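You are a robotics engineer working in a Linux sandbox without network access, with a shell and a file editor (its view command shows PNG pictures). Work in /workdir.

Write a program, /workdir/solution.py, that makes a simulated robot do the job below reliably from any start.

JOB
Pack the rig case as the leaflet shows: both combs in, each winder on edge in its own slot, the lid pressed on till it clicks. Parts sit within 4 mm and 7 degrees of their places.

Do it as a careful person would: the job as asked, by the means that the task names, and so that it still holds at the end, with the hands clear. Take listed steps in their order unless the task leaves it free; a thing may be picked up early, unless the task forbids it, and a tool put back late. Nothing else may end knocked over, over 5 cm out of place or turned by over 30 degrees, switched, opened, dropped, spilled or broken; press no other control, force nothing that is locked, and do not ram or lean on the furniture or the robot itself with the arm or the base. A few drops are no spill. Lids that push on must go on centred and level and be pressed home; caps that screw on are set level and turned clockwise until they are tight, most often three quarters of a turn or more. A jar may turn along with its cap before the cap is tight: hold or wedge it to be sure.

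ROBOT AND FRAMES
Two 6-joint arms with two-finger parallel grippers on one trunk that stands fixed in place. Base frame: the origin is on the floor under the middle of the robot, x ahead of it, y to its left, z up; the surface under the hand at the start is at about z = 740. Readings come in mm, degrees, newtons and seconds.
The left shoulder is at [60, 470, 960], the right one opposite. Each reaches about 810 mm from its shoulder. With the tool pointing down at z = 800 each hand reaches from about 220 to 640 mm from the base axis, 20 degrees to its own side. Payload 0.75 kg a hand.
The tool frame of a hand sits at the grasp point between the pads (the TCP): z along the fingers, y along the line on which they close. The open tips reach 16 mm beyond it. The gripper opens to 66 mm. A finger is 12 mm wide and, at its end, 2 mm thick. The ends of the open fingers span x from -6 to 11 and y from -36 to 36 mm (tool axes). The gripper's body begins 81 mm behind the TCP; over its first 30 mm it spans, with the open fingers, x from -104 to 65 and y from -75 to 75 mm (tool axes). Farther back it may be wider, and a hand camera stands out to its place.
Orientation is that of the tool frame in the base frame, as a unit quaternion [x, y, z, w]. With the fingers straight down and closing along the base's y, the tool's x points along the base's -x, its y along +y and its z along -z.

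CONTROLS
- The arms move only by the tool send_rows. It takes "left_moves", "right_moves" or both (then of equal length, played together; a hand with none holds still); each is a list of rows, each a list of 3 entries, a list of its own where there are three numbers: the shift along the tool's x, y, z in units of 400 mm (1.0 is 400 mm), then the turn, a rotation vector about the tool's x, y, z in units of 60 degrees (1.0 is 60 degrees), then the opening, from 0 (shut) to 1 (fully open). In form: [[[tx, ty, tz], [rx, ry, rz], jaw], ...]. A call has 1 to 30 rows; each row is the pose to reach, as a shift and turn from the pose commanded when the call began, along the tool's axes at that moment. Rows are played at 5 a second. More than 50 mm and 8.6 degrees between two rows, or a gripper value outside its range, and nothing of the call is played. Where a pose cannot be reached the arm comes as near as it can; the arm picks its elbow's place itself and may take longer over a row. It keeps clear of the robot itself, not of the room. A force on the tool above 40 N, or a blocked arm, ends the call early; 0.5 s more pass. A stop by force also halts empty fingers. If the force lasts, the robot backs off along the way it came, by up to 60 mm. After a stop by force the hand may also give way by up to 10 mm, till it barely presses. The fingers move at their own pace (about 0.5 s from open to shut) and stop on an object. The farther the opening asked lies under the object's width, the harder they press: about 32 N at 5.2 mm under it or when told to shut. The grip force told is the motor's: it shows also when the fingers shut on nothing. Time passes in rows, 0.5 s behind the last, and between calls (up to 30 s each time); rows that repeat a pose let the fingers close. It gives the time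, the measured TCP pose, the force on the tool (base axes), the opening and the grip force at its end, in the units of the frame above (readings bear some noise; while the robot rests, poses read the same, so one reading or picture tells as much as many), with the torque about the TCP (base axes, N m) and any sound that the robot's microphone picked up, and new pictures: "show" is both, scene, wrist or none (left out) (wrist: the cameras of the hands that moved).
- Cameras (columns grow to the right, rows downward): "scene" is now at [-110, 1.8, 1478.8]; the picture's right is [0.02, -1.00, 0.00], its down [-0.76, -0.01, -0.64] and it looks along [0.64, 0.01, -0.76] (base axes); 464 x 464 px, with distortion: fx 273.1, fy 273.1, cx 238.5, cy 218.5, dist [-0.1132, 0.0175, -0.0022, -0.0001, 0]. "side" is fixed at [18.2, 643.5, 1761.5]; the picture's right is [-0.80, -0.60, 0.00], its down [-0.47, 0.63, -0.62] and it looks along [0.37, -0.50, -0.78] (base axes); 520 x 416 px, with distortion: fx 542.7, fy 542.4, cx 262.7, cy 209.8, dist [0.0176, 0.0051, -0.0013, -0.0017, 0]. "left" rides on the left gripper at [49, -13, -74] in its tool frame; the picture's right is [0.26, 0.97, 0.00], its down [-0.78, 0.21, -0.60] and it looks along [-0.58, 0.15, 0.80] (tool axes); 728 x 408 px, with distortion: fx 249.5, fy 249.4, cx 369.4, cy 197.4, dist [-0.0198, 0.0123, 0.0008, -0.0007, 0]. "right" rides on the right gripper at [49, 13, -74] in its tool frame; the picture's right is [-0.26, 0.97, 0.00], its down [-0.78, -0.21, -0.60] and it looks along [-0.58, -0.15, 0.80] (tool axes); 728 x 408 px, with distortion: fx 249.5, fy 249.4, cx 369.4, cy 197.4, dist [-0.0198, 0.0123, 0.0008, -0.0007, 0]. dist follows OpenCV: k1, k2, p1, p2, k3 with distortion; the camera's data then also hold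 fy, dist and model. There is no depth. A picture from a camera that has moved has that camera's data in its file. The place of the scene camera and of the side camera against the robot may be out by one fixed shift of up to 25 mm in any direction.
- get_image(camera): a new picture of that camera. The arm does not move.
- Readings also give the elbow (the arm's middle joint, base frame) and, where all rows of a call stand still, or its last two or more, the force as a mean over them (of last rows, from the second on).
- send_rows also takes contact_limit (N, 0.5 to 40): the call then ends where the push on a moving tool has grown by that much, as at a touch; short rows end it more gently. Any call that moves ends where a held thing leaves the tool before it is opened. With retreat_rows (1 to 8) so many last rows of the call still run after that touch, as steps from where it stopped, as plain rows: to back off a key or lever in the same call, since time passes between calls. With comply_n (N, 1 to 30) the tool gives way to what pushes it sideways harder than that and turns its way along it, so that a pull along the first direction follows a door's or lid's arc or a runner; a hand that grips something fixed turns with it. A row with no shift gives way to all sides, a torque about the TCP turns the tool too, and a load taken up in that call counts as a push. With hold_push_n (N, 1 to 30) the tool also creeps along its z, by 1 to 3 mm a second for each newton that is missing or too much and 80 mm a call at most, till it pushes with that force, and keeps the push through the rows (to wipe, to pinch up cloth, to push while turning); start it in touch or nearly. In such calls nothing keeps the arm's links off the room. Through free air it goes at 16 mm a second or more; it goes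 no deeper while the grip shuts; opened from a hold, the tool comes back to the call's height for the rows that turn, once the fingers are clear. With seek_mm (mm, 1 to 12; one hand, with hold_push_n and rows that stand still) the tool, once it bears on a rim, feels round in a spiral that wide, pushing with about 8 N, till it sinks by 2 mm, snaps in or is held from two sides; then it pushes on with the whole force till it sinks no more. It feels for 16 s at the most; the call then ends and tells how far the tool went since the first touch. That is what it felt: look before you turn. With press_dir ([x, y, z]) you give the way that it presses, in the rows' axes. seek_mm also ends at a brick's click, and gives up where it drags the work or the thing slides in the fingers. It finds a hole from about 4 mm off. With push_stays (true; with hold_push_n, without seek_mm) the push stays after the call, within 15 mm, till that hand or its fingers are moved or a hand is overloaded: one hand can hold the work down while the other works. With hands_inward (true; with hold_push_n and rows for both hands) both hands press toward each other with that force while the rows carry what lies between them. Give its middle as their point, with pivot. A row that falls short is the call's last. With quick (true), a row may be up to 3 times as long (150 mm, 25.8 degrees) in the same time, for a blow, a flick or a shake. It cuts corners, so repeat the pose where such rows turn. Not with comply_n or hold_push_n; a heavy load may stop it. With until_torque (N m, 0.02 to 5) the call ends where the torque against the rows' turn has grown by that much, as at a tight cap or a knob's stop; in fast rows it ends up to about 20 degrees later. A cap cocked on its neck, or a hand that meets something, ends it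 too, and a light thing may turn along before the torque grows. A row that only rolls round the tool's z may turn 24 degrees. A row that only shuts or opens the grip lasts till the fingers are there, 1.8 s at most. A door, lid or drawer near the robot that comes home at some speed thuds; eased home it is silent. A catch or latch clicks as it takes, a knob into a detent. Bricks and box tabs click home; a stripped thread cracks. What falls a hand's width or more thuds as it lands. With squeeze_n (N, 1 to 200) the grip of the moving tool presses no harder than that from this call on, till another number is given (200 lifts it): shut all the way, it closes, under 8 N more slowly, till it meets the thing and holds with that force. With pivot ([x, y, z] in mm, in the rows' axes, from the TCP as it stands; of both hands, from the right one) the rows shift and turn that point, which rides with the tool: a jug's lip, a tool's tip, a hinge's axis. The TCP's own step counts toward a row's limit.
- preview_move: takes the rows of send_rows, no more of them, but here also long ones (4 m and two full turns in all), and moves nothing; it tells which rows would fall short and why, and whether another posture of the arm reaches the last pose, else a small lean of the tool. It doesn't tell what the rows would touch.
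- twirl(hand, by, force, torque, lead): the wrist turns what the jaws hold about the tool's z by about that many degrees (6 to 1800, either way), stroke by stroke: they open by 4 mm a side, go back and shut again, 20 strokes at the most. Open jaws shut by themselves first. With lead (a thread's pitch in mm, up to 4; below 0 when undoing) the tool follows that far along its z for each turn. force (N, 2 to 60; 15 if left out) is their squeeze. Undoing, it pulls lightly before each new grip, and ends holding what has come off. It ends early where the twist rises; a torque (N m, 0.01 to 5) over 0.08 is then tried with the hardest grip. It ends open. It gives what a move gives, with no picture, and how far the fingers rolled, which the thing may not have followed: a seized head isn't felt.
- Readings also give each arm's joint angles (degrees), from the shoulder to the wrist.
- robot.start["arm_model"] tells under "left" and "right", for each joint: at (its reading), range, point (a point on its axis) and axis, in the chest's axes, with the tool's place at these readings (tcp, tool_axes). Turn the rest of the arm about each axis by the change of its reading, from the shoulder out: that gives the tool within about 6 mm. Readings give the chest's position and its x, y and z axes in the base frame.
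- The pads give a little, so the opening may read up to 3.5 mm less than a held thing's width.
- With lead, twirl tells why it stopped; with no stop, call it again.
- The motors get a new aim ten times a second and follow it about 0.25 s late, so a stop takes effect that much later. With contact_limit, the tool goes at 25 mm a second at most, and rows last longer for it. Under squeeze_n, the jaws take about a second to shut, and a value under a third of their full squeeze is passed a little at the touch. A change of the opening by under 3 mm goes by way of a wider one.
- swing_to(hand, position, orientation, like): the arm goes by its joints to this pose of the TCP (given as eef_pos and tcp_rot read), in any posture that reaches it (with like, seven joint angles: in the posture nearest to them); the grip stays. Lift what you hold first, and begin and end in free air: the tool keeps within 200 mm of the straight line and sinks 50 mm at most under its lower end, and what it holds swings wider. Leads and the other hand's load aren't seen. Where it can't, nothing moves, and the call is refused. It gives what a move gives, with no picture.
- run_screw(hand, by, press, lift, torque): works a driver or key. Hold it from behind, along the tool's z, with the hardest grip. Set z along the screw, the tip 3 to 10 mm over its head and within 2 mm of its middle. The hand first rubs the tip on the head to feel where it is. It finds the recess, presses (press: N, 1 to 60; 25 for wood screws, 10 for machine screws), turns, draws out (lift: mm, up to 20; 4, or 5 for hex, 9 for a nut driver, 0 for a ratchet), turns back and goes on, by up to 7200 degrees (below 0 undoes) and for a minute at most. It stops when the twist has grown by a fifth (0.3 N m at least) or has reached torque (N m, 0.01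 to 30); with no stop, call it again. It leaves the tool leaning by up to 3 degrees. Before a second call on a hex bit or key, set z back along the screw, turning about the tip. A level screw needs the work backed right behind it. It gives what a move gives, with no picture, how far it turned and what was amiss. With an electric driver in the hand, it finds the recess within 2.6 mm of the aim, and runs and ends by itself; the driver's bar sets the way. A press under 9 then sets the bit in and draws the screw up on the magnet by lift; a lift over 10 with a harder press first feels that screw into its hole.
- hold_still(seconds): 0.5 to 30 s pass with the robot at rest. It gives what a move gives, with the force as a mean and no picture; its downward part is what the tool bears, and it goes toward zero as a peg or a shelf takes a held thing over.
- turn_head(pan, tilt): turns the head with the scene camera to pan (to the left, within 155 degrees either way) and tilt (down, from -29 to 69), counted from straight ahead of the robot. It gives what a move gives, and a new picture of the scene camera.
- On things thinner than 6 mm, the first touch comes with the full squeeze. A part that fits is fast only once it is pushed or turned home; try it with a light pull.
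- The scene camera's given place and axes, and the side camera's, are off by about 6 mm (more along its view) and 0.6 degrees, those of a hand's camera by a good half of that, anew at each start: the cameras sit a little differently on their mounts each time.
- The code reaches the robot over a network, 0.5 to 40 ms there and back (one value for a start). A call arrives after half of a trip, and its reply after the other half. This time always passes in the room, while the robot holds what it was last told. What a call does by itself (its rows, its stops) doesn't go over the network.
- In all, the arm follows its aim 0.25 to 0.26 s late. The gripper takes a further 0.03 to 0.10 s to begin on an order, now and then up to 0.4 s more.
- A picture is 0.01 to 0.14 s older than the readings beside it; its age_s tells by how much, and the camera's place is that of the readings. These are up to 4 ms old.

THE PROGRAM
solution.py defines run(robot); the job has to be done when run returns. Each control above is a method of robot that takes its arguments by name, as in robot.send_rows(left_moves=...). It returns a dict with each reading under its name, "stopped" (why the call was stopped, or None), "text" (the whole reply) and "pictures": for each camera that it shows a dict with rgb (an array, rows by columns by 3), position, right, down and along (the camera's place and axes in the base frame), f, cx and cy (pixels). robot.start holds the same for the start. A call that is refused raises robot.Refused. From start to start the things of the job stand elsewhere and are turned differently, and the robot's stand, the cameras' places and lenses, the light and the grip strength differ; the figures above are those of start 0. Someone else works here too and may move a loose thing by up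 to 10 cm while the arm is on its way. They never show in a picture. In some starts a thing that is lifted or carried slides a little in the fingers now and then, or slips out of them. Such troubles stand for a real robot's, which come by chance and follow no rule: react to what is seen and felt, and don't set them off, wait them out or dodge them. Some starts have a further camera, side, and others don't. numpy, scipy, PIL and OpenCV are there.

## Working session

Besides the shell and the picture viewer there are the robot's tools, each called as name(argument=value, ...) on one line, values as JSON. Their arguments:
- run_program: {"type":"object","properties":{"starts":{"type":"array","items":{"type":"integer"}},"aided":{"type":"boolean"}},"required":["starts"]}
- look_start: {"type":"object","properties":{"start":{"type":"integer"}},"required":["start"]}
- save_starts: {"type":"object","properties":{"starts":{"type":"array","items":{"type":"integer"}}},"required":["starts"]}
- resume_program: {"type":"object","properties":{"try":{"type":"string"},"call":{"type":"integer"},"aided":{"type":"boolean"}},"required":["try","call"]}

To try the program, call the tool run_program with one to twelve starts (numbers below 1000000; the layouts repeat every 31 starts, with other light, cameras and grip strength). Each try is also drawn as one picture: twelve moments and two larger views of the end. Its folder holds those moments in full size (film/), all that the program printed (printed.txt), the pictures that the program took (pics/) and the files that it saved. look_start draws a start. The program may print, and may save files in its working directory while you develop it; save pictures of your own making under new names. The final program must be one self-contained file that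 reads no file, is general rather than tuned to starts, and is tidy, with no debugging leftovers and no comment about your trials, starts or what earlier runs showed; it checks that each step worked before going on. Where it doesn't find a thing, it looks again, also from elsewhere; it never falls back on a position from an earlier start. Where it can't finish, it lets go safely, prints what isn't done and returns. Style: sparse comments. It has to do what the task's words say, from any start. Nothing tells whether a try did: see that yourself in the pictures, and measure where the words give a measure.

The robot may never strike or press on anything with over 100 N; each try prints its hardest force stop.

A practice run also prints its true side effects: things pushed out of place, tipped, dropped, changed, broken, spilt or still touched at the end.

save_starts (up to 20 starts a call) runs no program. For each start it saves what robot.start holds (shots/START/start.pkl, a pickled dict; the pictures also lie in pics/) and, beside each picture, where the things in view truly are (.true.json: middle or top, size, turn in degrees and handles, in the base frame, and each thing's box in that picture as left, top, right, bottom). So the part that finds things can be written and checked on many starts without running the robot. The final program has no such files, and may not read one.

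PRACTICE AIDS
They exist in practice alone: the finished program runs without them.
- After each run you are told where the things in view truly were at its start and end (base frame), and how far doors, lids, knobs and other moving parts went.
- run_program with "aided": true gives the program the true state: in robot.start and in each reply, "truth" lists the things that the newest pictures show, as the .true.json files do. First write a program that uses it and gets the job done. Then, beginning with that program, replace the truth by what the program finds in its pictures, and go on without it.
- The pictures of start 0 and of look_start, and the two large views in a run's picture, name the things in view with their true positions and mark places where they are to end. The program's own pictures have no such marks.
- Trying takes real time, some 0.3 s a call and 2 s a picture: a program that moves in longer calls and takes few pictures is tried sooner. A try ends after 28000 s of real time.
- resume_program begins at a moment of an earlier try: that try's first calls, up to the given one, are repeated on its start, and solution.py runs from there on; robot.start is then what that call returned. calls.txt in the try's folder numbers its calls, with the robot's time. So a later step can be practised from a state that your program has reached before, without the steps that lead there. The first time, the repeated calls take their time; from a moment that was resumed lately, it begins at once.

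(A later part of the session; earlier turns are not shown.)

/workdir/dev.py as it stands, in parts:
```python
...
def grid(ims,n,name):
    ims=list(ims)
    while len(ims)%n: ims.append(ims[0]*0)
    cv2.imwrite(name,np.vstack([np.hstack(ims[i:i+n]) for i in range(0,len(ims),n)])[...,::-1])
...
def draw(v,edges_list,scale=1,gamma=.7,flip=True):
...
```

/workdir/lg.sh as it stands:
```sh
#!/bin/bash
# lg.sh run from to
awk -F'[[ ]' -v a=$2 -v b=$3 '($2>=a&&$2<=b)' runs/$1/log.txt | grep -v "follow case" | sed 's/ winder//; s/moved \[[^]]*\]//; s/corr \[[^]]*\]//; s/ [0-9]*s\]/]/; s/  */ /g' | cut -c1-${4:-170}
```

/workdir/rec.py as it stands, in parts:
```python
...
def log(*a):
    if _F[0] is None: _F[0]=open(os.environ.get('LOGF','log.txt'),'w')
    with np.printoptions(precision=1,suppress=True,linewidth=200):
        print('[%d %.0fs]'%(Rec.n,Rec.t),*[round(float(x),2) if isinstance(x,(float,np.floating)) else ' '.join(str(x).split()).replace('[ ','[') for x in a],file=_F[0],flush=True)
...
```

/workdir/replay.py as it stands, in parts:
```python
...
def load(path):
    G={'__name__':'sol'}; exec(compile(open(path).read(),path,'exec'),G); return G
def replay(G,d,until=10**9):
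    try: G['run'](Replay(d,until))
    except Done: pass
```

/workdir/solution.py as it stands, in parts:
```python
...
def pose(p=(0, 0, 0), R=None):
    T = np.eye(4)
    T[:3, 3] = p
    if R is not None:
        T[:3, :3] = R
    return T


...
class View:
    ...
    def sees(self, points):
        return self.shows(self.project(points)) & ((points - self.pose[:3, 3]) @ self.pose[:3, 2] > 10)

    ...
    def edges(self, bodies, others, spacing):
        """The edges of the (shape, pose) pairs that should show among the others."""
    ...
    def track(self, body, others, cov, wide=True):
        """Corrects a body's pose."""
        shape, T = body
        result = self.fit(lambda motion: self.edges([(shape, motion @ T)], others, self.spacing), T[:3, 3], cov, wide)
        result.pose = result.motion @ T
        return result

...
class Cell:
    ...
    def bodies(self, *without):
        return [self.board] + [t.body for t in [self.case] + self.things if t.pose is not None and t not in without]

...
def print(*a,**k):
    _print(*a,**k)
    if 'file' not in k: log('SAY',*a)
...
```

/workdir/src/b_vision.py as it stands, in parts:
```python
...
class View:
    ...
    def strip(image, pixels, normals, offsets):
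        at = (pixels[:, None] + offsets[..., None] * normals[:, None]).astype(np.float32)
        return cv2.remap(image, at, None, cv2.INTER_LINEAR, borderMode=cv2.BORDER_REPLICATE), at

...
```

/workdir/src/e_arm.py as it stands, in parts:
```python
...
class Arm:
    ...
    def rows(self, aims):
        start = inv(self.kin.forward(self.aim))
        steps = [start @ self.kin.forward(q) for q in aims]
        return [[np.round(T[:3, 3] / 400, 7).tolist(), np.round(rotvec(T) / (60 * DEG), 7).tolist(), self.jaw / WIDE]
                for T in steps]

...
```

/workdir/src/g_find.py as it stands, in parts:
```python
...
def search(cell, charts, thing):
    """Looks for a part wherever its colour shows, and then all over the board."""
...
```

```bash
cd /workdir && ./lg.sh 014_start23 340 366 150 | grep -v " p [0-9]" ; echo; ./lg.sh 014_start24 230 256 150 | grep -v " p [0-9]";  echo; ./lg.sh 014_start28 398 426 150 | grep -v " p [0-9]"; cat pic.py | head -20
```

```text
[341] look left n 624 share 0.93 w 65.6
[341] follow long yellow True 123 0.98 est-true [-0.7 -0.1 0.3] yaw 0.1 tilt 0.4/0
[341] released off [-0.6 -1.1 0.3 0.3 0.3 0.3]
[341] PLAN long red at [-33.2 312.7 14.9] left home cost 0.22 face 0 pad [0. 0. 8.] pitch 16.0 skew [0. 0. 0.] goal [-51.2 45.7 21.9] lean 0.07
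[343] look left n 588 share 0.98 w 65.6
[343] follow long red True 116 0.96 est-true [-0.2 0.4 0.2] yaw -0.2 tilt 0.6/0
[347] look left n 507 share 0.94 w 25.3
[347] follow long red True 156 0.72 est-true [-0.2 0.3 -0.5] yaw -0.3 tilt 0.8/0
[348] grasp off [-0.6 0.7 -0.4 0.5 -0.8 0.2]
[351] look left n 570 share 0.99 w 9.0
[351] follow long red False 113 0.79 est-true [0.1 -0.7 -0.2] yaw -0.4 tilt 0.3/0
[351] follow long red False 110 0.96 est-true [0.1 -0.7 -0.2] yaw -0.4 tilt 0.3/0
[351] SAY long red: not seen in the hand
[354] look left n 512 share 0.97 w 9.0
[355] aligned off [1. 0.8 16.6 0. -0.2 0.2]
[356] look left n 455 share 0.97 w 9.0
[364] look left n 684 share 0.99 w 65.9
[364] follow long red True 125 0.94 est-true [-0.4 -0.5 0. ] yaw 0.2 tilt 0.7/0
[364] released off [-0.4 1.5 0. 0.7 -0.2 0.2]
[366] look left n 452 share 0.88 w 65.9
[366] confirm comb 293 0.88
[366] confirm long yellow 122 1.00
[366] confirm long blue 162 0.93

[231] look left n 474 share 0.86 w 66.0
[231] follow long yellow True 115 0.92 est-true [0.3 -0.3 0.5] yaw -0.4 tilt 1.6/0
[231] released off [0.9 0.4 0.5 -0.1 0.5 -0.3]
[231] PLAN long red at [-33.4 312.3 14.7] left home cost 0.03 face 0 pad [0. 0. 8.] pitch 24.0 skew [0. 0. 0.] goal [-51.4 46.5 21.9] lean 0.16
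[233] look left n 542 share 0.96 w 66.0
[233] follow long red True 114 0.94 est-true [-0.1 0.5 0.2] yaw -0.1 tilt 0.5/0
[237] look left n 418 share 0.91 w 24.9
[237] follow long red True 147 0.91 est-true [-0.3 0.6 -0.5] yaw -0.3 tilt 0.7/0
[238] grasp off [0.9 0.1 0.9 0.2 -1.1 -0.1]
[241] look left n 459 share 0.93 w 8.9
[241] follow long red False 106 0.79 est-true [-0.5 0.2 -1.2] yaw -0.2 tilt 1.0/0
[241] follow long red False 116 0.83 est-true [-0.5 0.2 -1.2] yaw -0.2 tilt 1.0/0
[241] SAY long red: not seen in the hand
[244] look left n 413 share 0.95 w 8.8
[245] aligned off [-1.7 1.7 13.2 0.1 0.3 -0.1]
[246] look left n 342 share 0.97 w 8.8
[253] look left n 652 share 0.96 w 65.8
[253] follow long red True 123 0.96 est-true [-0.6 -0.3 0.1] yaw -0.3 tilt 1.7/0
[253] released off [0.4 -1.3 0.1 1. 1.3 -0.3]
[256] look right n 323 share 0.67 w 66.0

[401] look right n 338 share 0.92 w 25.0
[401] follow short orange True 81 0.79 est-true [0.4 0.4 0.7] yaw -0.6 tilt 45.3/45
[402] grasp off [0.5 -0.6 -0.5 0.1 -0.1 0.4]
[407] look right n 343 share 0.95 w 8.8
[407] follow short orange True 73 0.76 est-true [0.1 -0.4 1.6] yaw -0.9 tilt 45.5/45
[407] held [-0. 0. -0.]
[409] look right n 403 share 0.85 w 8.8
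[409] follow comb False 0 0.0 est-true [1.2 -0.8 0.7] yaw -0.6 tilt 0.1/0
[409] follow short orange False 47 0.47 est-true [0.9 -0.5 0.4] yaw 0.2 tilt 0.1/1
[409] follow short orange True 48 0.56 est-true [0.3 -2.8 1.2] yaw -0.5 tilt 1.4/1
[410] aligned off [1.2 0.9 33.3 0.1 -0.2 -0. ]
[411] look right n 396 share 0.9 w 8.8
[411] follow comb False 8 0.57 est-true [1.2 -0.8 0.7] yaw -0.6 tilt 0.1/0
[411] follow comb True 194 0.82 est-true [0.8 0.1 0.5] yaw 0.3 tilt 0.0/0
[411] follow comb True 193 0.82 est-true [0.8 0.1 0.5] yaw 0.3 tilt 0.0/0
[411] follow short orange False 33 0.38 est-true [0.3 -2.9 1.2] yaw -0.8 tilt 0.2/1
[411] follow short orange False 36 0.41 est-true [0.3 -2.9 1.2] yaw -0.8 tilt 0.2/1
[411] SAY short orange: not seen in the hand
[414] look right n 407 share 0.83 w 8.8
[415] aligned off [-1. -0.2 16.4 0.3 0.1 0.1]
[416] look right n 285 share 0.82 w 8.8
[424] look right n 517 share 0.81 w 66.0
[424] follow short orange True 76 0.72 est-true [-0.7 -0.1 0.3] yaw -0.1 tilt 0.6/0
[424] released off [0.3 1.9 0.3 0.1 0.6 0.9]
[426] look right n 450 share 0.89 w 66.0
[426] follow comb False 0 0.0 est-true [0.8 0.1 0.5] yaw 0.3 tilt 0.0/0
# pic.py run calls : raw pictures
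import sys
from replay import *
import numpy as np
d=glob.glob('runs/'+sys.argv[1])[0]; L=records(d); nums=sorted({int(os.path.basename(f).split('_')[0]) for f in glob.glob(d+'/pics/*.png')})
M=dict(zip([i for i,(n,k,r) in enumerate(L) if isinstance(r,dict) and r['pictures']],nums)); ims=[]
for n in eval(sys.argv[2]):
    im=cv2.imread(glob.glob('%s/pics/%03d_*.png'%(d,M[n]))[0])
    im=np.ascontiguousarray(im[::-1,::-1]) if im.shape[1]==728 else cv2.resize(im[90:350],(728,408))
    im=(255*(im/255.)**.8).astype(np.uint8); cv2.putText(im,str(n),(5,20),0,.7,(0,255,0),2); ims.append(im)
while len(ims)>1 and len(ims)%2: ims.append(ims[0]*0)
cv2.imwrite('v/a.png',np.vstack([np.hstack(ims[i:i+2]) for i in range(0,len(ims),2)]))
```

```bash
cd /workdir && export OMP_NUM_THREADS=1; python3 pic.py 014_start23 "(351,)"; cp v/a.png /tmp/1.png; python3 pic.py 014_start24 "(241,)"; cp v/a.png /tmp/2.png; python3 pic.py 014_start28 "(409,411)"; cp v/a.png /tmp/3.png; python3 -c "
import cv2,numpy as np
a,b,c=[cv2.imread(f'/tmp/{i}.png') for i in (1,2,3)]
cv2.imwrite('v/a.png',np.vstack([np.hstack([a,b]),c]))"; cat replay.py see.py
```

```text
import os,sys,pickle,glob
os.environ['LOGF']=os.environ.get('LOGF','/tmp/replay.log')
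import cv2
class Done(BaseException): pass
def records(d):
    f=open(d+'/rec.pkl','rb'); out=[]
    while True:
        try: out.append(pickle.load(f))
        except Exception: return out
def with_rgb(d,n,r):
    r=dict(r); r['pictures']={c:{**p,'rgb':cv2.imread('%s/pics/%03d_%s.png'%(d,n,c))[...,::-1]} for c,p in r['pictures'].items()}
    return r
class Replay:
    class Refused(Exception): pass
    def __init__(s,d,until=10**9):
        s.d=d; s.L=records(d)[:until+1]; s.n=0; s.start=with_rgb(d,0,s.L[0][2]); s.nums=sorted({int(os.path.basename(f).split('_')[0]) for f in glob.glob(d+'/pics/*.png')})[1:]
    def __getattr__(s,name):
        def call(**kw):
            s.n+=1
            if s.n>=len(s.L): raise Done()
            nm,k,r=s.L[s.n]
            if nm!=name or set(k)!=set(kw): print('DIVERGED at',s.n,nm,list(k),name,list(kw)); raise Done()
            if isinstance(r,str): raise s.Refused(r)
            return with_rgb(s.d,s.nums.pop(0),r) if r['pictures'] else r
        return call
def load(path):
    G={'__name__':'sol'}; exec(compile(open(path).read(),path,'exec'),G); return G
def replay(G,d,until=10**9):
    try: G['run'](Replay(d,until))
    except Done: pass
# see.py run_dir calls [solution] [mode] : draws fits at those calls
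import sys
from replay import *
import numpy as np, dev
d=glob.glob('runs/'+sys.argv[1])[0]; want=eval(sys.argv[2]); sol=sys.argv[3] if len(sys.argv)>3 and sys.argv[3]!='-' else d+'/solution.py'
zoom=len(sys.argv)>4
G=load(sol); V={}
def hook(kind,v,cell,x):
    if getattr(v,'n',None) in want:
        V.setdefault(v.n,[v,[]]); f=v.last
        if hasattr(f,'edges'):
            e=v.edges([x.body] if kind=='follow' and x.pose is not None else [cell.board,cell.case.body],cell.bodies(x) if kind=='follow' else cell.bodies()[2:],5)
            V[v.n][1].append((e.points,(255,255,0) if kind=='look' else (0,255,255)))
G['HOOK']=hook
replay(G,d,max(want))
ims=[]
for n in want:
    v,e=V[n]
    im=dev.draw(v,e,2)[300:816,364:1092].copy() if zoom else dev.draw(v,e,1)
    cv2.putText(im,str(n),(5,20),0,.7,(0,255,0),2); ims.append(im)
dev.grid(ims,min(2,len(ims)),'v/a.png')
```

View /workdir/v/a.png

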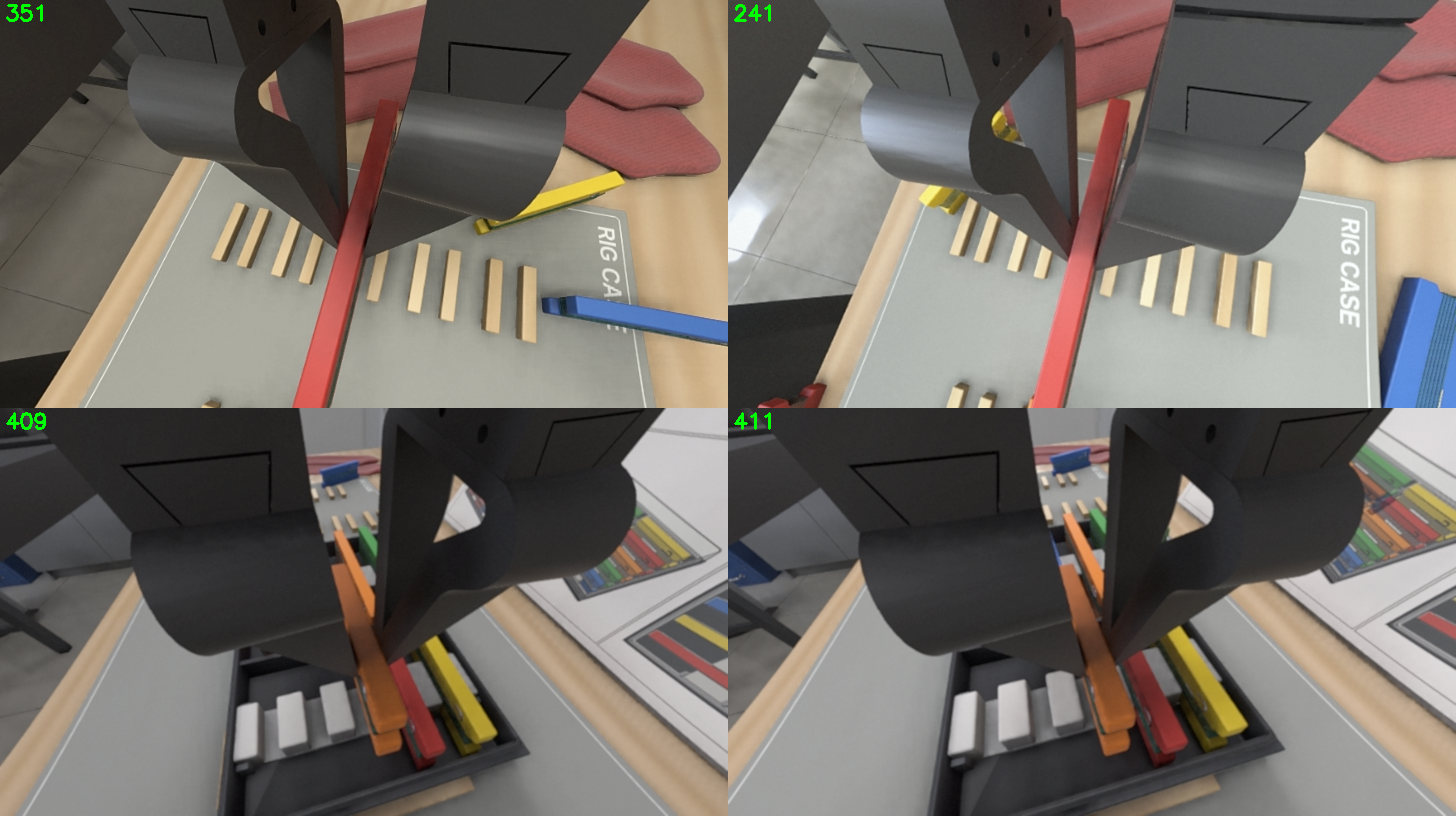

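```bash
cd /workdir && export OMP_NUM_THREADS=1; cat > goodbad.py <<'E'
# goodbad.py run calls kind: matched (green) / unmatched (red) edge points of the first follow of a thing
import sys
from replay import *
import numpy as np, dev
d=glob.glob('runs/'+sys.argv[1])[0]; want=eval(sys.argv[2]); G=load(d+'/solution.py'); V={}
def hook(kind,v,cell,x):
    if getattr(v,'n',None) in want and kind=='follow' and sys.argv[3] in x.name and v.n not in V:
        f=v.track(x.body,cell.bodies(x),G['spread'](.5,.5)); P=f.edges.points
        V[v.n]=dev.draw(v,[(P[f.good],(0,255,0)),(P[~f.good],(255,0,255))],2)[100:816,364:1092].copy()
        pickle.dump(dict(rgb=v.rgb.astype(np.uint8),clear=v.clear,pose=v.pose,focal=v.focal,centre=v.centre,dist=v.dist,things=[(t.name,t.pose,t.packed) for t in cell.things]),open('/tmp/v_%s_%d.pkl'%(sys.argv[1],v.n),'wb'))
G['HOOK']=hook
replay(G,d,max(want))
dev.grid([V[n] for n in want],2,'v/a.png')
E
time python3 goodbad.py 014_start28 "(407,409)" "short orange"
```

```text
real	0m44.163s
user	0m43.080s
sys	0m0.345s
```

View /workdir/v/a.png

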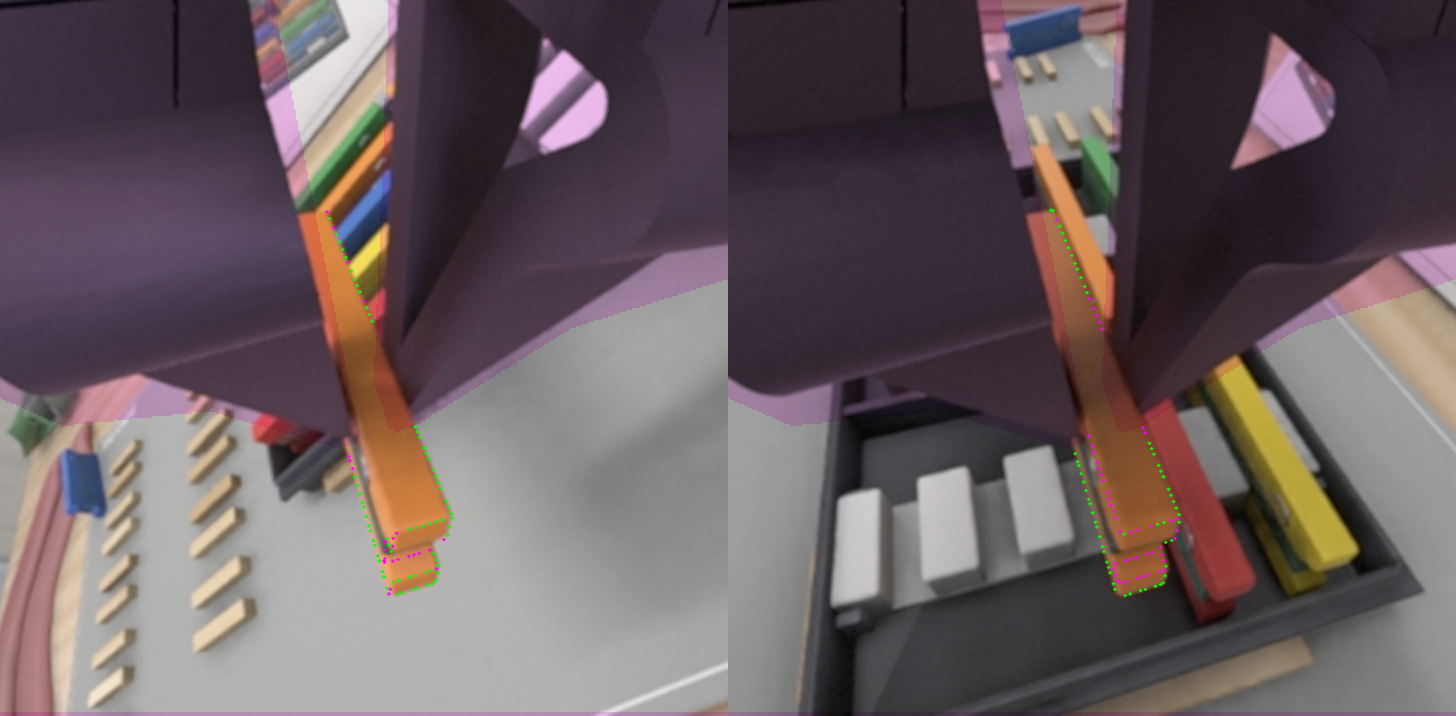

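```bash
cd /workdir && export OMP_NUM_THREADS=1; cat > /tmp/r.py <<'E'
import sys; sys.path.insert(0,'/workdir')
from replay import *
d='runs/014_start2'; G=load(d+'/solution.py')
def hook(kind,v,cell,x):
    if getattr(v,'n',None) in (36,40,42,85,87) and kind=='follow' and x.kind=='comb': print(v.n,[(f.matched,round(f.share,2)) for f in v.fits[-4:]],v.sees(G['apply'](x.pose,x.patch)).mean())
G['HOOK']=hook
replay(G,d,87)
E
python3 /tmp/r.py; python3 pic.py 014_start2 "(36,40,114,119)"
```

```text
36 [(np.int64(266), np.float64(0.75)), (np.int64(220), np.float64(0.75)), (np.int64(210), np.float64(0.56)), (np.int64(79), np.float64(0.46))] 0.625
40 [(np.int64(207), np.float64(0.71)), (np.int64(195), np.float64(0.85)), (np.int64(220), np.float64(0.61)), (np.int64(60), np.float64(0.48))] 0.25
42 [(np.int64(398), np.float64(0.91)), (np.int64(208), np.float64(0.82)), (np.int64(215), np.float64(0.86))] 0.25
comb: does not sit right
85 [(np.int64(278), np.float64(0.75)), (np.int64(193), np.float64(0.67)), (np.int64(179), np.float64(0.51)), (np.int64(102), np.float64(0.65))] 0.625
87 [(np.int64(300), np.float64(0.81)), (np.int64(235), np.float64(0.77)), (np.int64(195), np.float64(0.58)), (np.int64(114), np.float64(0.73))] 0.625Traceback (most recent call last):
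  File "/workdir/pic.py", line 8, in <module>
    im=cv2.imread(glob.glob('%s/pics/%03d_*.png'%(d,M[n]))[0])
                                                    ~^^^
KeyError: 119
```

```bash
cd /workdir && cat > desc.py <<'E'
import re,sys,glob,numpy as np
kind=sys.argv[2]
for d in sorted(glob.glob('runs/'+sys.argv[1])):
    name=None;rows=[]
    for l in open(d+'/log.txt'):
        if 'PLAN' in l: name=l.split('PLAN ')[1].split(' at')[0]; info=l.split('] ')[2].split(' cost')[0]+' p'+l.split('pitch ')[1].split()[0]
        m=re.search(r'\[(\d+) .* p (\S+) f (\S+) w (\d) off \[(.*)\]',l)
        if m: rows.append([float(x) for x in m.groups()[:4]]+[float(x) for x in m.group(5).split()])
        if ('released' in l or 'aligned' in l or 'SAY' in l) and rows:
            r=np.array(rows); rows=[]
            if kind in name and 'home' in info and (kind!='winder' or r[-1,3]>0):
                k=np.argmax(r[:,6]<(12.8 if kind=='comb' else 6.5 if kind=='lid' else 15))
                print(d[5:],int(r[0,0]),name[:12],info,'n',len(r),'w',int(r[-1,3]),'f',r[:,2].max(),'yaw0',r[0,9],'at rim',r[k,[4,5,9]],'end z',r[-1,6])
E
python3 desc.py "01[24]*" comb; python3 desc.py "01[24]*" lid;  python3 desc.py "01[24]*" winder
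```

```text
012_start12 50 comb right home p16.0 n 13 w 0 f 6.3 yaw0 -0.1 at rim [-0.2 -0.2 -0.1] end z 0.6
012_start12 124 comb right home p16.0 n 12 w 1 f 5.1 yaw0 -0.1 at rim [-0.4 -0.4  0.1] end z 0.6
012_start16 48 comb right home p16.0 n 15 w 1 f 5.1 yaw0 -0.3 at rim [-0.5  0.1 -0.2] end z 1.5
012_start16 80 comb right home p16.0 n 13 w 0 f 5.5 yaw0 -0.2 at rim [ 0.8  0.  -0. ] end z 0.6
012_start18 48 comb left home p16.0 n 10 w 0 f 5.1 yaw0 -0.1 at rim [ 0.4  0.4 -0.4] end z 0.3
012_start18 76 comb right home p24.0 n 17 w 3 f 10.4 yaw0 -0.1 at rim [0.4 0.6 0. ] end z 0.5
012_start20 46 comb right home p24.0 n 15 w 0 f 6.1 yaw0 -0.5 at rim [-0.1  0.4 -0.6] end z 0.1
012_start20 78 comb right home p16.0 n 13 w 0 f 4.7 yaw0 0.0 at rim [ 0.9  0.5 -0.2] end z 1.3
012_start25 51 comb left home p32.0 n 13 w 0 f 4.6 yaw0 -0.1 at rim [ 0.5  0.5 -0.2] end z 0.6
012_start25 81 comb right home p16.0 n 15 w 0 f 7.9 yaw0 0.2 at rim [-0.4 -1.8  0.1] end z 0.8
012_start29 46 comb left home p24.0 n 17 w 2 f 7.1 yaw0 0.1 at rim [-0.4  0.6  0.1] end z 1.1
012_start29 83 comb right home p16.0 n 12 w 0 f 6.9 yaw0 0.0 at rim [-0.5 -0.6  0.1] end z 0.4
014_start18 46 comb left home p16.0 n 11 w 0 f 4.9 yaw0 0.2 at rim [0.1 0.2 0.1] end z 0.6
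014_start18 75 comb right home p32.0 n 12 w 0 f 7.8 yaw0 0.2 at rim [-0.7 -1.2  0.4] end z 0.8
014_start2 44 comb right home p40.0 n 16 w 3 f 15.3 yaw0 -0.3 at rim [ 1.   1.  -0.7] end z 6.8
014_start2 89 comb right home p16.0 n 14 w 1 f 5.3 yaw0 0.0 at rim [-0.9 -0.2  0.1] end z -0.0
014_start2 150 comb right home p24.0 n 9 w 0 f 5.9 yaw0 -0.2 at rim [-0.1 -0.   0.1] end z 0.1
014_start23 45 comb left home p16.0 n 12 w 0 f 5.0 yaw0 0.2 at rim [-0.5  0.4  0. ] end z -0.2
014_start23 75 comb right home p16.0 n 13 w 3 f 8.1 yaw0 0.2 at rim [ 0.3  0.3 -0.2] end z 6.7
014_start23 144 comb right home p32.0 n 12 w 1 f 7.0 yaw0 0.1 at rim [-0.6 -4.1  0.2] end z -0.0
014_start24 48 comb right home p32.0 n 11 w 0 f 4.3 yaw0 0.2 at rim [-0.  -0.2  0. ] end z -0.1
014_start24 75 comb right home p16.0 n 16 w 1 f 7.8 yaw0 -0.0 at rim [ 0.6  1.8 -0.2] end z 0.7
014_start26 56 comb right home p16.0 n 11 w 0 f 5.2 yaw0 -0.0 at rim [ 0.3  0.7 -0.1] end z 0.7
014_start26 109 comb right home p16.0 n 12 w 0 f 5.2 yaw0 -0.2 at rim [-0.1  0.1 -0.3] end z 0.0
014_start27 53 comb left home p32.0 n 14 w 1 f 8.9 yaw0 -0.1 at rim [ 0.  -1.3 -0.1] end z 0.6
014_start27 87 comb right home p24.0 n 14 w 3 f 4.3 yaw0 -0.1 at rim [-1.  -3.1 -0.1] end z 12.3
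014_start27 107 comb right home p24.0 n 13 w 3 f 4.9 yaw0 0.0 at rim [-0.5  0.9  0.7] end z 4.7
014_start28 50 comb left home p16.0 n 14 w 0 f 7.8 yaw0 -0.2 at rim [ 0.2  0.4 -0.4] end z 0.8
014_start28 82 comb right home p16.0 n 12 w 0 f 4.5 yaw0 0.1 at rim [-0.2 -0.9  0.4] end z 0.5
014_start3 43 comb left home p16.0 n 13 w 3 f 10.9 yaw0 -0.0 at rim [ 0.6 -1.   0.1] end z 12.0
014_start3 62 comb left home p16.0 n 14 w 3 f 14.7 yaw0 -0.3 at rim [ 0.4 -0.3 -0.7] end z 6.2
014_start3 106 comb left home p16.0 n 12 w 0 f 6.0 yaw0 0.1 at rim [ 0.6 -0.5 -0. ] end z 0.8
014_start3 137 comb right home p24.0 n 12 w 0 f 7.6 yaw0 -0.1 at rim [-0.   0.4 -0.2] end z 0.1
012_start12 446 lid right home p16.0 n 9 w 0 f 10.9 yaw0 -0.2 at rim [ 0.1 -0.  -0.2] end z 1.0
012_start16 621 lid right home p16.0 n 7 w 0 f 3.5 yaw0 -0.1 at rim [-1.2  0.1 -0.1] end z 1.6
012_start20 502 lid right home p24.0 n 8 w 0 f 5.3 yaw0 0.3 at rim [-0.2  0.7  0.3] end z 2.1
012_start25 528 lid right home p40.0 n 8 w 0 f 5.1 yaw0 0.1 at rim [ 0.8 -0.2 -0. ] end z 1.8
012_start29 530 lid right home p48.0 n 7 w 0 f 4.0 yaw0 0.1 at rim [-0.   1.1  0.1] end z 2.5
014_start18 441 lid right home p48.0 n 8 w 1 f 6.0 yaw0 -0.0 at rim [0.5 0.9 0.1] end z 0.0
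014_start23 622 lid right home p32.0 n 6 w 0 f 7.2 yaw0 0.0 at rim [ 0.5 -0.1  0.2] end z 1.6
014_start24 586 lid right home p16.0 n 9 w 0 f 4.2 yaw0 -0.1 at rim [-0.8 -0.8  0.1] end z 1.2
014_start26 562 lid right home p16.0 n 9 w 0 f 9.2 yaw0 0.1 at rim [-0.6 -0.   0.3] end z 1.4
014_start27 621 lid right home p48.0 n 6 w 0 f 5.1 yaw0 0.2 at rim [-0.7 -0.1 -0.1] end z 2.3
014_start28 554 lid right home p24.0 n 10 w 0 f 4.7 yaw0 0.0 at rim [-1.2  0.3  0.2] end z 1.4
012_start12 364 short green  right home p32.0 n 10 w 1 f 7.5 yaw0 -0.1 at rim [-0.4 -2.5 -0.2] end z 2.0
012_start16 134 long green w right home p40.0 n 13 w 3 f 4.3 yaw0 0.2 at rim [-0.2  0.1  0.5] end z 4.1
012_start16 278 long yellow  right home p16.0 n 11 w 2 f 3.5 yaw0 0.0 at rim [-0.2 -1.4  0.2] end z 3.5
012_start16 362 short yellow right home p24.0 n 11 w 2 f 3.9 yaw0 0.2 at rim [-0.4  0.6  0.7] end z 3.5
012_start16 392 short red wi right home p32.0 n 11 w 1 f 3.7 yaw0 0.1 at rim [-0.7 -0.2 -0. ] end z 2.9
012_start16 422 short orange right home p32.0 n 11 w 3 f 8.0 yaw0 0.1 at rim [4.1 1.5 0.3] end z 14.8
012_start16 439 short orange right home p32.0 n 11 w 3 f 8.0 yaw0 0.0 at rim [ 0.2  1.1 -0.1] end z 14.1
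012_start20 135 long orange  left home p32.0 n 10 w 1 f 6.1 yaw0 0.4 at rim [0.  0.2 0.3] end z -0.3
012_start20 448 short blue w left home p40.0 n 12 w 2 f 4.3 yaw0 0.2 at rim [ 0.7 -0.3  0.1] end z -1.0
012_start25 488 short blue w left home p32.0 n 9 w 1 f 4.9 yaw0 0.2 at rim [-1.2  0.6  0.3] end z 6.8
012_start29 175 long blue wi left home p32.0 n 11 w 3 f 3.9 yaw0 -0.0 at rim [-1.6 -0.1 -0. ] end z 5.5
012_start29 343 short red wi right home p32.0 n 11 w 2 f 3.5 yaw0 0.1 at rim [-0.6  1.1 -0.2] end z 5.5
014_start18 105 long green w left home p24.0 n 13 w 2 f 5.7 yaw0 -0.1 at rim [ 0.7 -0.   0.2] end z -0.1
014_start2 285 long yellow  left home p40.0 n 16 w 2 f 4.6 yaw0 0.0 at rim [-0.   0.2 -0.3] end z 1.4
014_start23 175 long green w left home p40.0 n 12 w 1 f 4.9 yaw0 -0.1 at rim [-1.2  0.7 -0.4] end z -0.2
014_start23 282 long yellow  right home p40.0 n 13 w 3 f 13.1 yaw0 -0.9 at rim [-0.5  0.7 -1. ] end z 10.4
014_start24 136 long orange  left home p40.0 n 11 w 2 f 4.1 yaw0 0.3 at rim [-0.6  0.5  0.4] end z 4.0
014_start24 182 long blue wi right home p40.0 n 14 w 2 f 9.7 yaw0 -0.2 at rim [-4.4 -0.7  0.5] end z 6.5
014_start27 142 long green w left home p48.0 n 11 w 1 f 4.3 yaw0 0.3 at rim [ 0.4 -0.7  0.4] end z 0.3
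014_start27 365 short yellow right home p40.0 n 14 w 2 f 4.6 yaw0 -0.6 at rim [ 0.5  2.2 -0.2] end z 0.8
014_start27 579 short blue w left home p40.0 n 12 w 2 f 5.2 yaw0 0.3 at rim [-0.3 -0.2  0.1] end z 5.1
014_start28 112 long green w left home p40.0 n 10 w 1 f 4.5 yaw0 -0.1 at rim [0.5 0.3 0. ] end z -0.4
014_start28 185 long orange  left home p24.0 n 10 w 1 f 3.2 yaw0 -0.1 at rim [-1.1  0.3  0.2] end z 4.7
014_start28 268 long red win left home p16.0 n 13 w 1 f 4.4 yaw0 0.3 at rim [ 0.8 -0.5  0.6] end z 2.1
014_start28 452 short orange right home p16.0 n 10 w 2 f 3.9 yaw0 -0.1 at rim [-1.4 -1.3  0.1] end z 3.9
014_start28 483 short green  left home p32.0 n 14 w 2 f 6.1 yaw0 -0.0 at rim [ 1.2 -0.8  0. ] end z 0.7
014_start3 282 long red win left home p16.0 n 12 w 2 f 3.8 yaw0 0.2 at rim [-1.5 -0.4  0.2] end z 4.1
014_start3 353 short yellow right home p40.0 n 8 w 1 f 4.1 yaw0 0.4 at rim [0.9 0.5 0.2] end z 6.4
```

```bash
cd /workdir && ./lg.sh 014_start23 262 308 140 | grep -v "look\|follow comb" ; echo; ./lg.sh 014_start24 180 202 120 | grep " p [0-9]\|released"
```

```text
[262] follow long yellow True 86 0.81 est-true [-0.5 0.1 1.9] yaw 0.9 tilt 90.5/90
[262] held [0. -0. -1.]
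[264] follow long yellow True 104 0.99 est-true [-0.3 -1.2 -0.5] yaw 0.5 tilt 45.2/45
[264] PLAN long yellow at [-114.3 4.8 81.5] right home cost 4.77 face 0 pad [0. 0. 8.] pitch 40.0 skew [5. -0.3 -8. ] goal [-25.4 45.9 22. ]
[266] follow long yellow True 72 0.74 est-true [-0.3 -0.1 0.4] yaw 0.1 tilt 45.0/45
[270] follow long yellow True 139 0.92 est-true [-0.1 0.1 0.2] yaw 1.1 tilt 45.0/45
[272] grasp off [0.8 -1.6 -1.2 0.4 -0.1 0.5]
[277] follow long yellow True 77 0.69 est-true [1.5 0.1 0.7] yaw 6.7 tilt 47.1/42
[277] held [-6. -8. 3.]
[280] follow long yellow True 70 0.64 est-true [-1.4 1.8 1.7] yaw 0.9 tilt 2.2/11
[281] aligned off [2.7 -0.7 35.9 -0.1 -0.3 -0.4]
[282] follow long yellow True 71 0.64 est-true [-1.3 1.9 0.8] yaw -0.1 tilt 1.9/11
[282] p 0.0 f 3.7 w 0 off [3.2 -0.8 34.8 -0.3 0.2 -0.9]
[283] p 0.6 f 2.4 w 0 off [1. -0.1 31.9 -0.1 -0. -1.2]
[284] p 0.0 f 3.7 w 0 off [0.2 -0.1 26.8 -0.1 0.1 -1.1]
[285] p 0.0 f 4.1 w 0 off [0.1 -0.3 22.8 -0.2 0.1 -1.1]
[286] p 0.0 f 5.4 w 0 off [-0.3 -0.7 17.2 -0.5 0.4 -1. ]
[287] p 0.2 f 4.9 w 0 off [-0.4 -0.4 16. -0.4 0.3 -1. ]
[288] p 1.0 f 5.2 w 0 off [-0.3 -0.5 15.3 -0.4 0.3 -1. ]
[289] p 2.6 f 7.8 w 0 off [-0.5 0.7 13.5 -0.2 0.5 -1. ]
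[290] p 4.5 f 8.1 w 0 off [-0.8 1.7 12.3 -0. 0.3 -0.9]
[292] follow long yellow True 79 0.71 est-true [-0.8 1. 1.8] yaw 0.1 tilt 2.2/12
[292] p 1.3 f 4.1 w 1 off [-1.7 3.4 8.8 0.5 -0.1 -0.5]
[293] p 6.0 f 10.3 w 1 off [-1.5 3.6 8.7 0.8 -0.2 -0.4]
[295] follow long yellow True 87 0.78 est-true [-0.7 1.3 1.7] yaw 0.4 tilt 3.0/12
[295] p 7.2 f 9.5 w 2 off [-1.6 4.6 9.8 1.8 -0.3 -0.3]
[297] follow long yellow True 96 0.86 est-true [-0.5 1.1 2.3] yaw 0.6 tilt 3.9/12
[297] p 7.7 f 13.1 w 3 off [-1.7 5.4 10.4 3.1 -0.3 -0. ]
[300] follow long yellow True 125 0.95 est-true [-0.6 1. 2.7] yaw 0.1 tilt 4.0/9
[300] released off [0.8 4.1 9.7 3.9 0.9 -0.7]
[302] confirm long yellow 51 0.30
[307] follow long yellow True 122 0.95 est-true [-0.7 2.6 1.1] yaw -0.3 tilt 6.7/9
[307] SAY long yellow: does not sit right

[182] p 0.0 f 3.5 w 0 off [-1.5 -1.5 30.9 -0.2 -0.1 -0.2]
[183] p 0.6 f 2.6 w 0 off [1. -0.1 27.9 -0.3 -0.1 -0.3]
[184] p 0.1 f 4.3 w 0 off [1. 0.8 24.1 -0.4 0.1 -0.2]
[185] p 0.0 f 4.0 w 0 off [0.5 0.8 20. -0.4 0.1 -0.1]
[186] p 0.1 f 5.0 w 0 off [1.8 1. 18.6 -0.4 0.1 -0.1]
[187] p 1.3 f 3.3 w 0 off [1.6 1.1 18.3 0. -0. -0.1]
[188] p 2.4 f 4.6 w 0 off [1.6 1.1 18.1 0.2 -0.1 -0.3]
[189] p 3.7 f 5.3 w 0 off [1.1 0.7 18.2 0.3 -0.3 -0.3]
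[191] p 3.6 f 4.6 w 1 off [-0.5 -0.3 17.7 0.2 -0.5 0.1]
[193] p 3.8 f 2.8 w 2 off [-1.8 -0.6 17.5 0.8 -0.4 0.3]
[194] p 2.2 f 2.7 w 2 off [-4.4 -0.7 14.9 0.8 -0.3 0.5]
[195] p 1.1 f 4.3 w 2 off [-3.9 -0.5 12.7 0.7 -0.2 0.6]
[196] p 0.8 f 7.6 w 2 off [-3.9 0.1 9. 0.6 0. 0.8]
[197] p 3.2 f 9.7 w 2 off [-2.1 1.9 6.5 0.7 0.1 1. ]
[200] released off [1. 0.9 6.4 0.9 1.2 0.5]
```

```bash
cd /workdir && cat > held.py <<'E'
import re,sys,glob,numpy as np
for d in sorted(glob.glob('runs/'+sys.argv[1])):
    for l in open(d+'/log.txt'):
        if 'PLAN' in l: name=l.split('PLAN ')[1].split(' at')[0]; skew=l.split('skew ')[1].split(' goal')[0]; face=l.split('face ')[1][0]; pur=l.split('] ')[2].split(' cost')[0]
        if ' look ' in l: w=l.split(' w ')[1].strip()
        if 'follow' in l: f=l.split(' moved')[0].split()[-2:],l.split('est-true')[-1].strip()
        if ' held ' in l and 'held thing' not in l:
            h=l.split('held ')[1].strip(); a=np.abs(np.fromstring(h[1:-1],sep=' ')).max(); b=np.abs(np.fromstring(skew[1:-1],sep=' ')).max()
            if a>2.5 or b>6: print(d[5:],l.split()[0],name[:12],pur,face,skew,'w',w,'held',h,*f)
E
python3 held.py "014*"
```

```text
014_start18 [71 comb right home 0 [-0. 0. -8.] w 30.0 held [-0. 0. 7.] ['110', '0.71'] [0.5 1.1 -0.6] yaw 0.8 tilt 33.7/33
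014_start2 [40 comb right home 0 [-5. 0.7 -16. ] w 29.4 held [1. -5. 4.] ['60', '0.48'] [-3.9 -25. -1.9] yaw 2.5 tilt 33.1/32
014_start2 [142 comb right home 0 [-0. -0. -8.] w 30.2 held [0. -0. 8.] ['272', '0.9'] [0.2 -0.5 0.7] yaw 0.2 tilt 0.9/1
014_start2 [173 long green w right home 0 [-5. 0.3 -8. ] w 9.0 held [-0. -1. 1.] ['95', '0.9'] [0.1 0.3 0.2] yaw 0.2 tilt 6.0/4
014_start2 [202 long orange  left aside 0 [-10. -0.7 8. ] w 8.8 held [0. -1. 1.] ['104', '0.74'] [-0.7 0.8 1. ] yaw -0.7 tilt 20.0/21
014_start2 [254 long blue wi right home 0 [10. -0.7 -8. ] w 9.0 held [1. -1. -0.] ['140', '1.0'] [0.4 0.7 -0.6] yaw -0.1 tilt 11.1/11
014_start2 [420 short green  left aside 0 [-5. -0.3 8. ] w 9.0 held [-1. 1. -1.] ['105', '0.95'] [-0.5 0.8 0.8] yaw -0.1 tilt 5.6/6
014_start23 [277 long yellow  right home 0 [5. -0.3 -8. ] w 9.0 held [-6. -8. 3.] ['77', '0.69'] [1.5 0.1 0.7] yaw 6.7 tilt 47.1/42
014_start24 [177 long blue wi right home 2 [10. -0.7 -8. ] w 8.8 held [-11. 5. -1.] ['103', '0.78'] [4.2 -0.7 4.3] yaw 4.8 tilt 134.1/146
014_start24 [447 short green  left aside 0 [-19.9 -2.8 15.8] w 8.9 held [-0. -3. 0.] ['70', '0.88'] [0.1 1. 0.6] yaw 0.1 tilt 21.5/23
014_start24 [512 short blue w left pass 1 [-4.9 -1. 24. ] w 29.0 held [0. -2. -1.] ['98', '0.88'] [0.8 0.9 0.4] yaw -0.5 tilt 95.7/87
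014_start26 [82 comb right pass 2 [0. 0. 0.] w 29.1 held [-180. 0. 1.] ['249', '0.72'] [-0.5 0.3 0.7] yaw -0.4 tilt 0.7/0
014_start26 [426 short green  left aside 0 [-20. -1.4 7.9] w 8.8 held [-0. 3. 0.] ['77', '0.78'] [-0.2 0.8 1.1] yaw 0.7 tilt 21.3/23
014_start26 [482 short blue w right pass 1 [0. 0. -24.] w 29.1 held [-0. -2. -0.] ['95', '0.94'] [1.3 -0.8 -0.5] yaw -0.3 tilt 89.9/91
014_start27 [575 short blue w left home 0 [-29.6 -6.3 23.4] w 9.0 held [0. -0. 0.] ['38', '0.73'] [-2.2 1.4 1.9] yaw 2.3 tilt 30.5/33
014_start28 [143 long orange  left pass 3 [0. 0. 8.] w 28.9 held [0. 0. 1.] ['99', '0.91'] [0.1 1.2 0.2] yaw 0.2 tilt 90.0/91
014_start28 [479 short green  left home 0 [-10. 0. -0.] w 8.8 held [-0. 2. -0.] ['116', '0.96'] [0.4 -0.7 0.6] yaw -0.4 tilt 12.0/12
```

```bash
cd /workdir && export OMP_NUM_THREADS=1; ./lg.sh 014_start26 20 100 150 | grep "comb" | grep -v " p [0-9]" | head -24; cat > /tmp/r.py <<'E'
import sys; sys.path.insert(0,'/workdir')
from replay import *
import numpy as np
d='runs/014_start26'; G=load(d+'/solution.py')
def hook(kind,v,cell,x):
    if getattr(v,'n',0) in range(70,84) and kind=='follow' and x.kind=='comb' and not x.packed: print(v.n,[(int(f.matched),round(float(f.share),2),round(float(f.pose[2,2]),1)) for f in v.fits[-4:]],v.sees(G['apply'](x.pose,x.patch)).mean())
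G['HOOK']=hook
pr=G['prove']
def prove(cell,charts,thing,T):
    r=pr(cell,charts,thing,T)
    if thing.kind=='comb': print('prove',round(r[0],2),r[1],r[2][:3,3].round(),r[2][2,2].round(2),round(r[0]**2*r[1]),end=' | ')
    return r
G['prove']=prove
replay(G,d,83)
E
python3 /tmp/r.py
```

```text
[28] identify comb 0.75
[30] identify comb 0.76
[40] PLAN comb at [-143.4 106.1 9. ] right home cost 1.2 face 0 pad [-13. 0. 1.5] pitch 16.0 skew [0. 0. 0.] goal [0. 45.6 12.5] lean 0.0
[42] follow comb True 209 0.87 est-true [-0.1 0.6 -1.3] yaw -0.1 tilt 2.3/0
[46] follow comb True 340 0.89 est-true [-0. 0.4 0.1] yaw -0.0 tilt 0.2/0
[50] follow comb True 125 0.75 est-true [0.3 -0.3 -0.5] yaw -0.4 tilt 0.8/0
[54] follow comb True 124 0.74 est-true [-0.3 -0.2 0.3] yaw -0.1 tilt 0.4/1
[56] follow comb True 123 0.73 est-true [0.3 -0.4 0.4] yaw -0.1 tilt 0.2/1
[69] follow comb True 300 0.95 est-true [-0.1 0.3 0.3] yaw -0.1 tilt 0.1/0
[69] PLAN comb at [-148.7 -209.8 8.7] right home cost 1.2 face 0 pad [-13. 0. 1.5] pitch 16.0 skew [0. 0. 0.] goal [-0.1 -69. 12.4] lean 0.01
[72] follow comb True 213 0.93 est-true [0.3 -0.2 0.4] yaw -0.1 tilt 178.9/0
[72] PLAN comb at [-147.7 -210.2 8.4] right pass cost 3.2 face 2 pad [-13. -0. 1.5] pitch 16.0 skew [0. 0. 0.] goal [-142.3 143.7 85. ] lean 45.0
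[74] follow comb True 225 0.93 est-true [0.4 -0.3 0.4] yaw -0.1 tilt 178.9/0
[78] follow comb True 202 0.85 est-true [0.5 -0.3 0.3] yaw -0.2 tilt 179.1/0
[82] follow comb True 249 0.72 est-true [-0.5 0.3 0.7] yaw -0.4 tilt 0.7/0
[95] follow comb True 221 0.88 est-true [-0.2 -0.5 0.4] yaw 0.5 tilt 0.7/0
[95] PLAN comb at [-143.2 -209.5 8.4] right home cost 1.2 face 0 pad [-13. 0. 1.5] pitch 16.0 skew [0. 0. 0.] goal [-0.1 -69. 12.4] lean 0.01
[97] follow comb True 232 0.85 est-true [-0.1 -0.6 0.6] yaw 0.4 tilt 0.5/0
prove 0.5 296 [-152. -214.    3.] -0.04 75 | prove 0.75 562 [-149. -210.    9.] 1.0 316 | prove 0.4 280 [-149.  106.    2.] 0.01 46 | prove 0.75 562 [-149. -210.    9.] 1.0 312 | prove 0.74 558 [-149. -210.    9.] 1.0 305 | prove 0.4 275 [-146. -206.    3.] 0.67 45 | prove 0.53 310 [-152. -215.    3.] -0.04 87 | prove 0.67 306 [-149. -211.    8.] -0.51 137 | prove 0.58 306 [-149. -210.    6.] -0.74 105 | prove 0.7 351 [-149. -210.    8.] -1.0 172 | prove 0.71 354 [-149. -210.    8.] -1.0 176 | prove 0.45 235 [-149. -212.   11.] -0.74 48 | prove 0.48 283 [-152. -214.    2.] 0.01 65 | prove 0.63 328 [-148. -209.    9.] 0.54 131 | prove 0.58 399 [-148. -209.    8.] 0.94 133 | prove 0.76 639 [-143.  106.    9.] 1.0 371 | prove 0.44 351 [-149.  106.    2.] 0.03 69 | prove 0.76 636 [-143.  106.    9.] 1.0 370 | prove 0.76 630 [-143.  106.    9.] 1.0 362 | prove 0.46 358 [-141.  106.    8.] 0.72 76 | prove 0.43 348 [-149.  106.    2.] 0.03 66 | prove 0.48 288 [-140.  106.    3.] -0.25 65 | prove 0.66 421 [-141.  106.    7.] -0.95 182 | prove 0.71 376 [-143.  106.    9.] -1.0 188 | prove 0.49 310 [-141.  106.    9.] -0.7 76 | prove 0.51 315 [-141.  106.    9.] -0.7 81 | prove 0.53 345 [-137.  106.    2.] 0.02 97 | prove 0.5 292 [-144.  106.    7.] 0.59 72 | prove 0.75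 644 [-143.  106.    9.] 1.0 364 | 72 [(195, 0.79, 1.0), (131, 0.6, 1.0), (163, 0.61, 1.0), (213, 0.93, -1.0)] 1.0
74 [(242, 0.89, -0.9), (225, 0.93, -1.0)] 1.0
78 [(57, 0.79, -0.9), (202, 0.85, -1.0)] 0.875
82 [(119, 0.74, -1.0), (76, 0.49, -1.0), (97, 0.71, -1.0), (249, 0.72, 1.0)] 0.75
```

```bash
cd /workdir && export OMP_NUM_THREADS=1; python3 pic.py 014_start26 "(72,74)"
```

```text
(no output)
```

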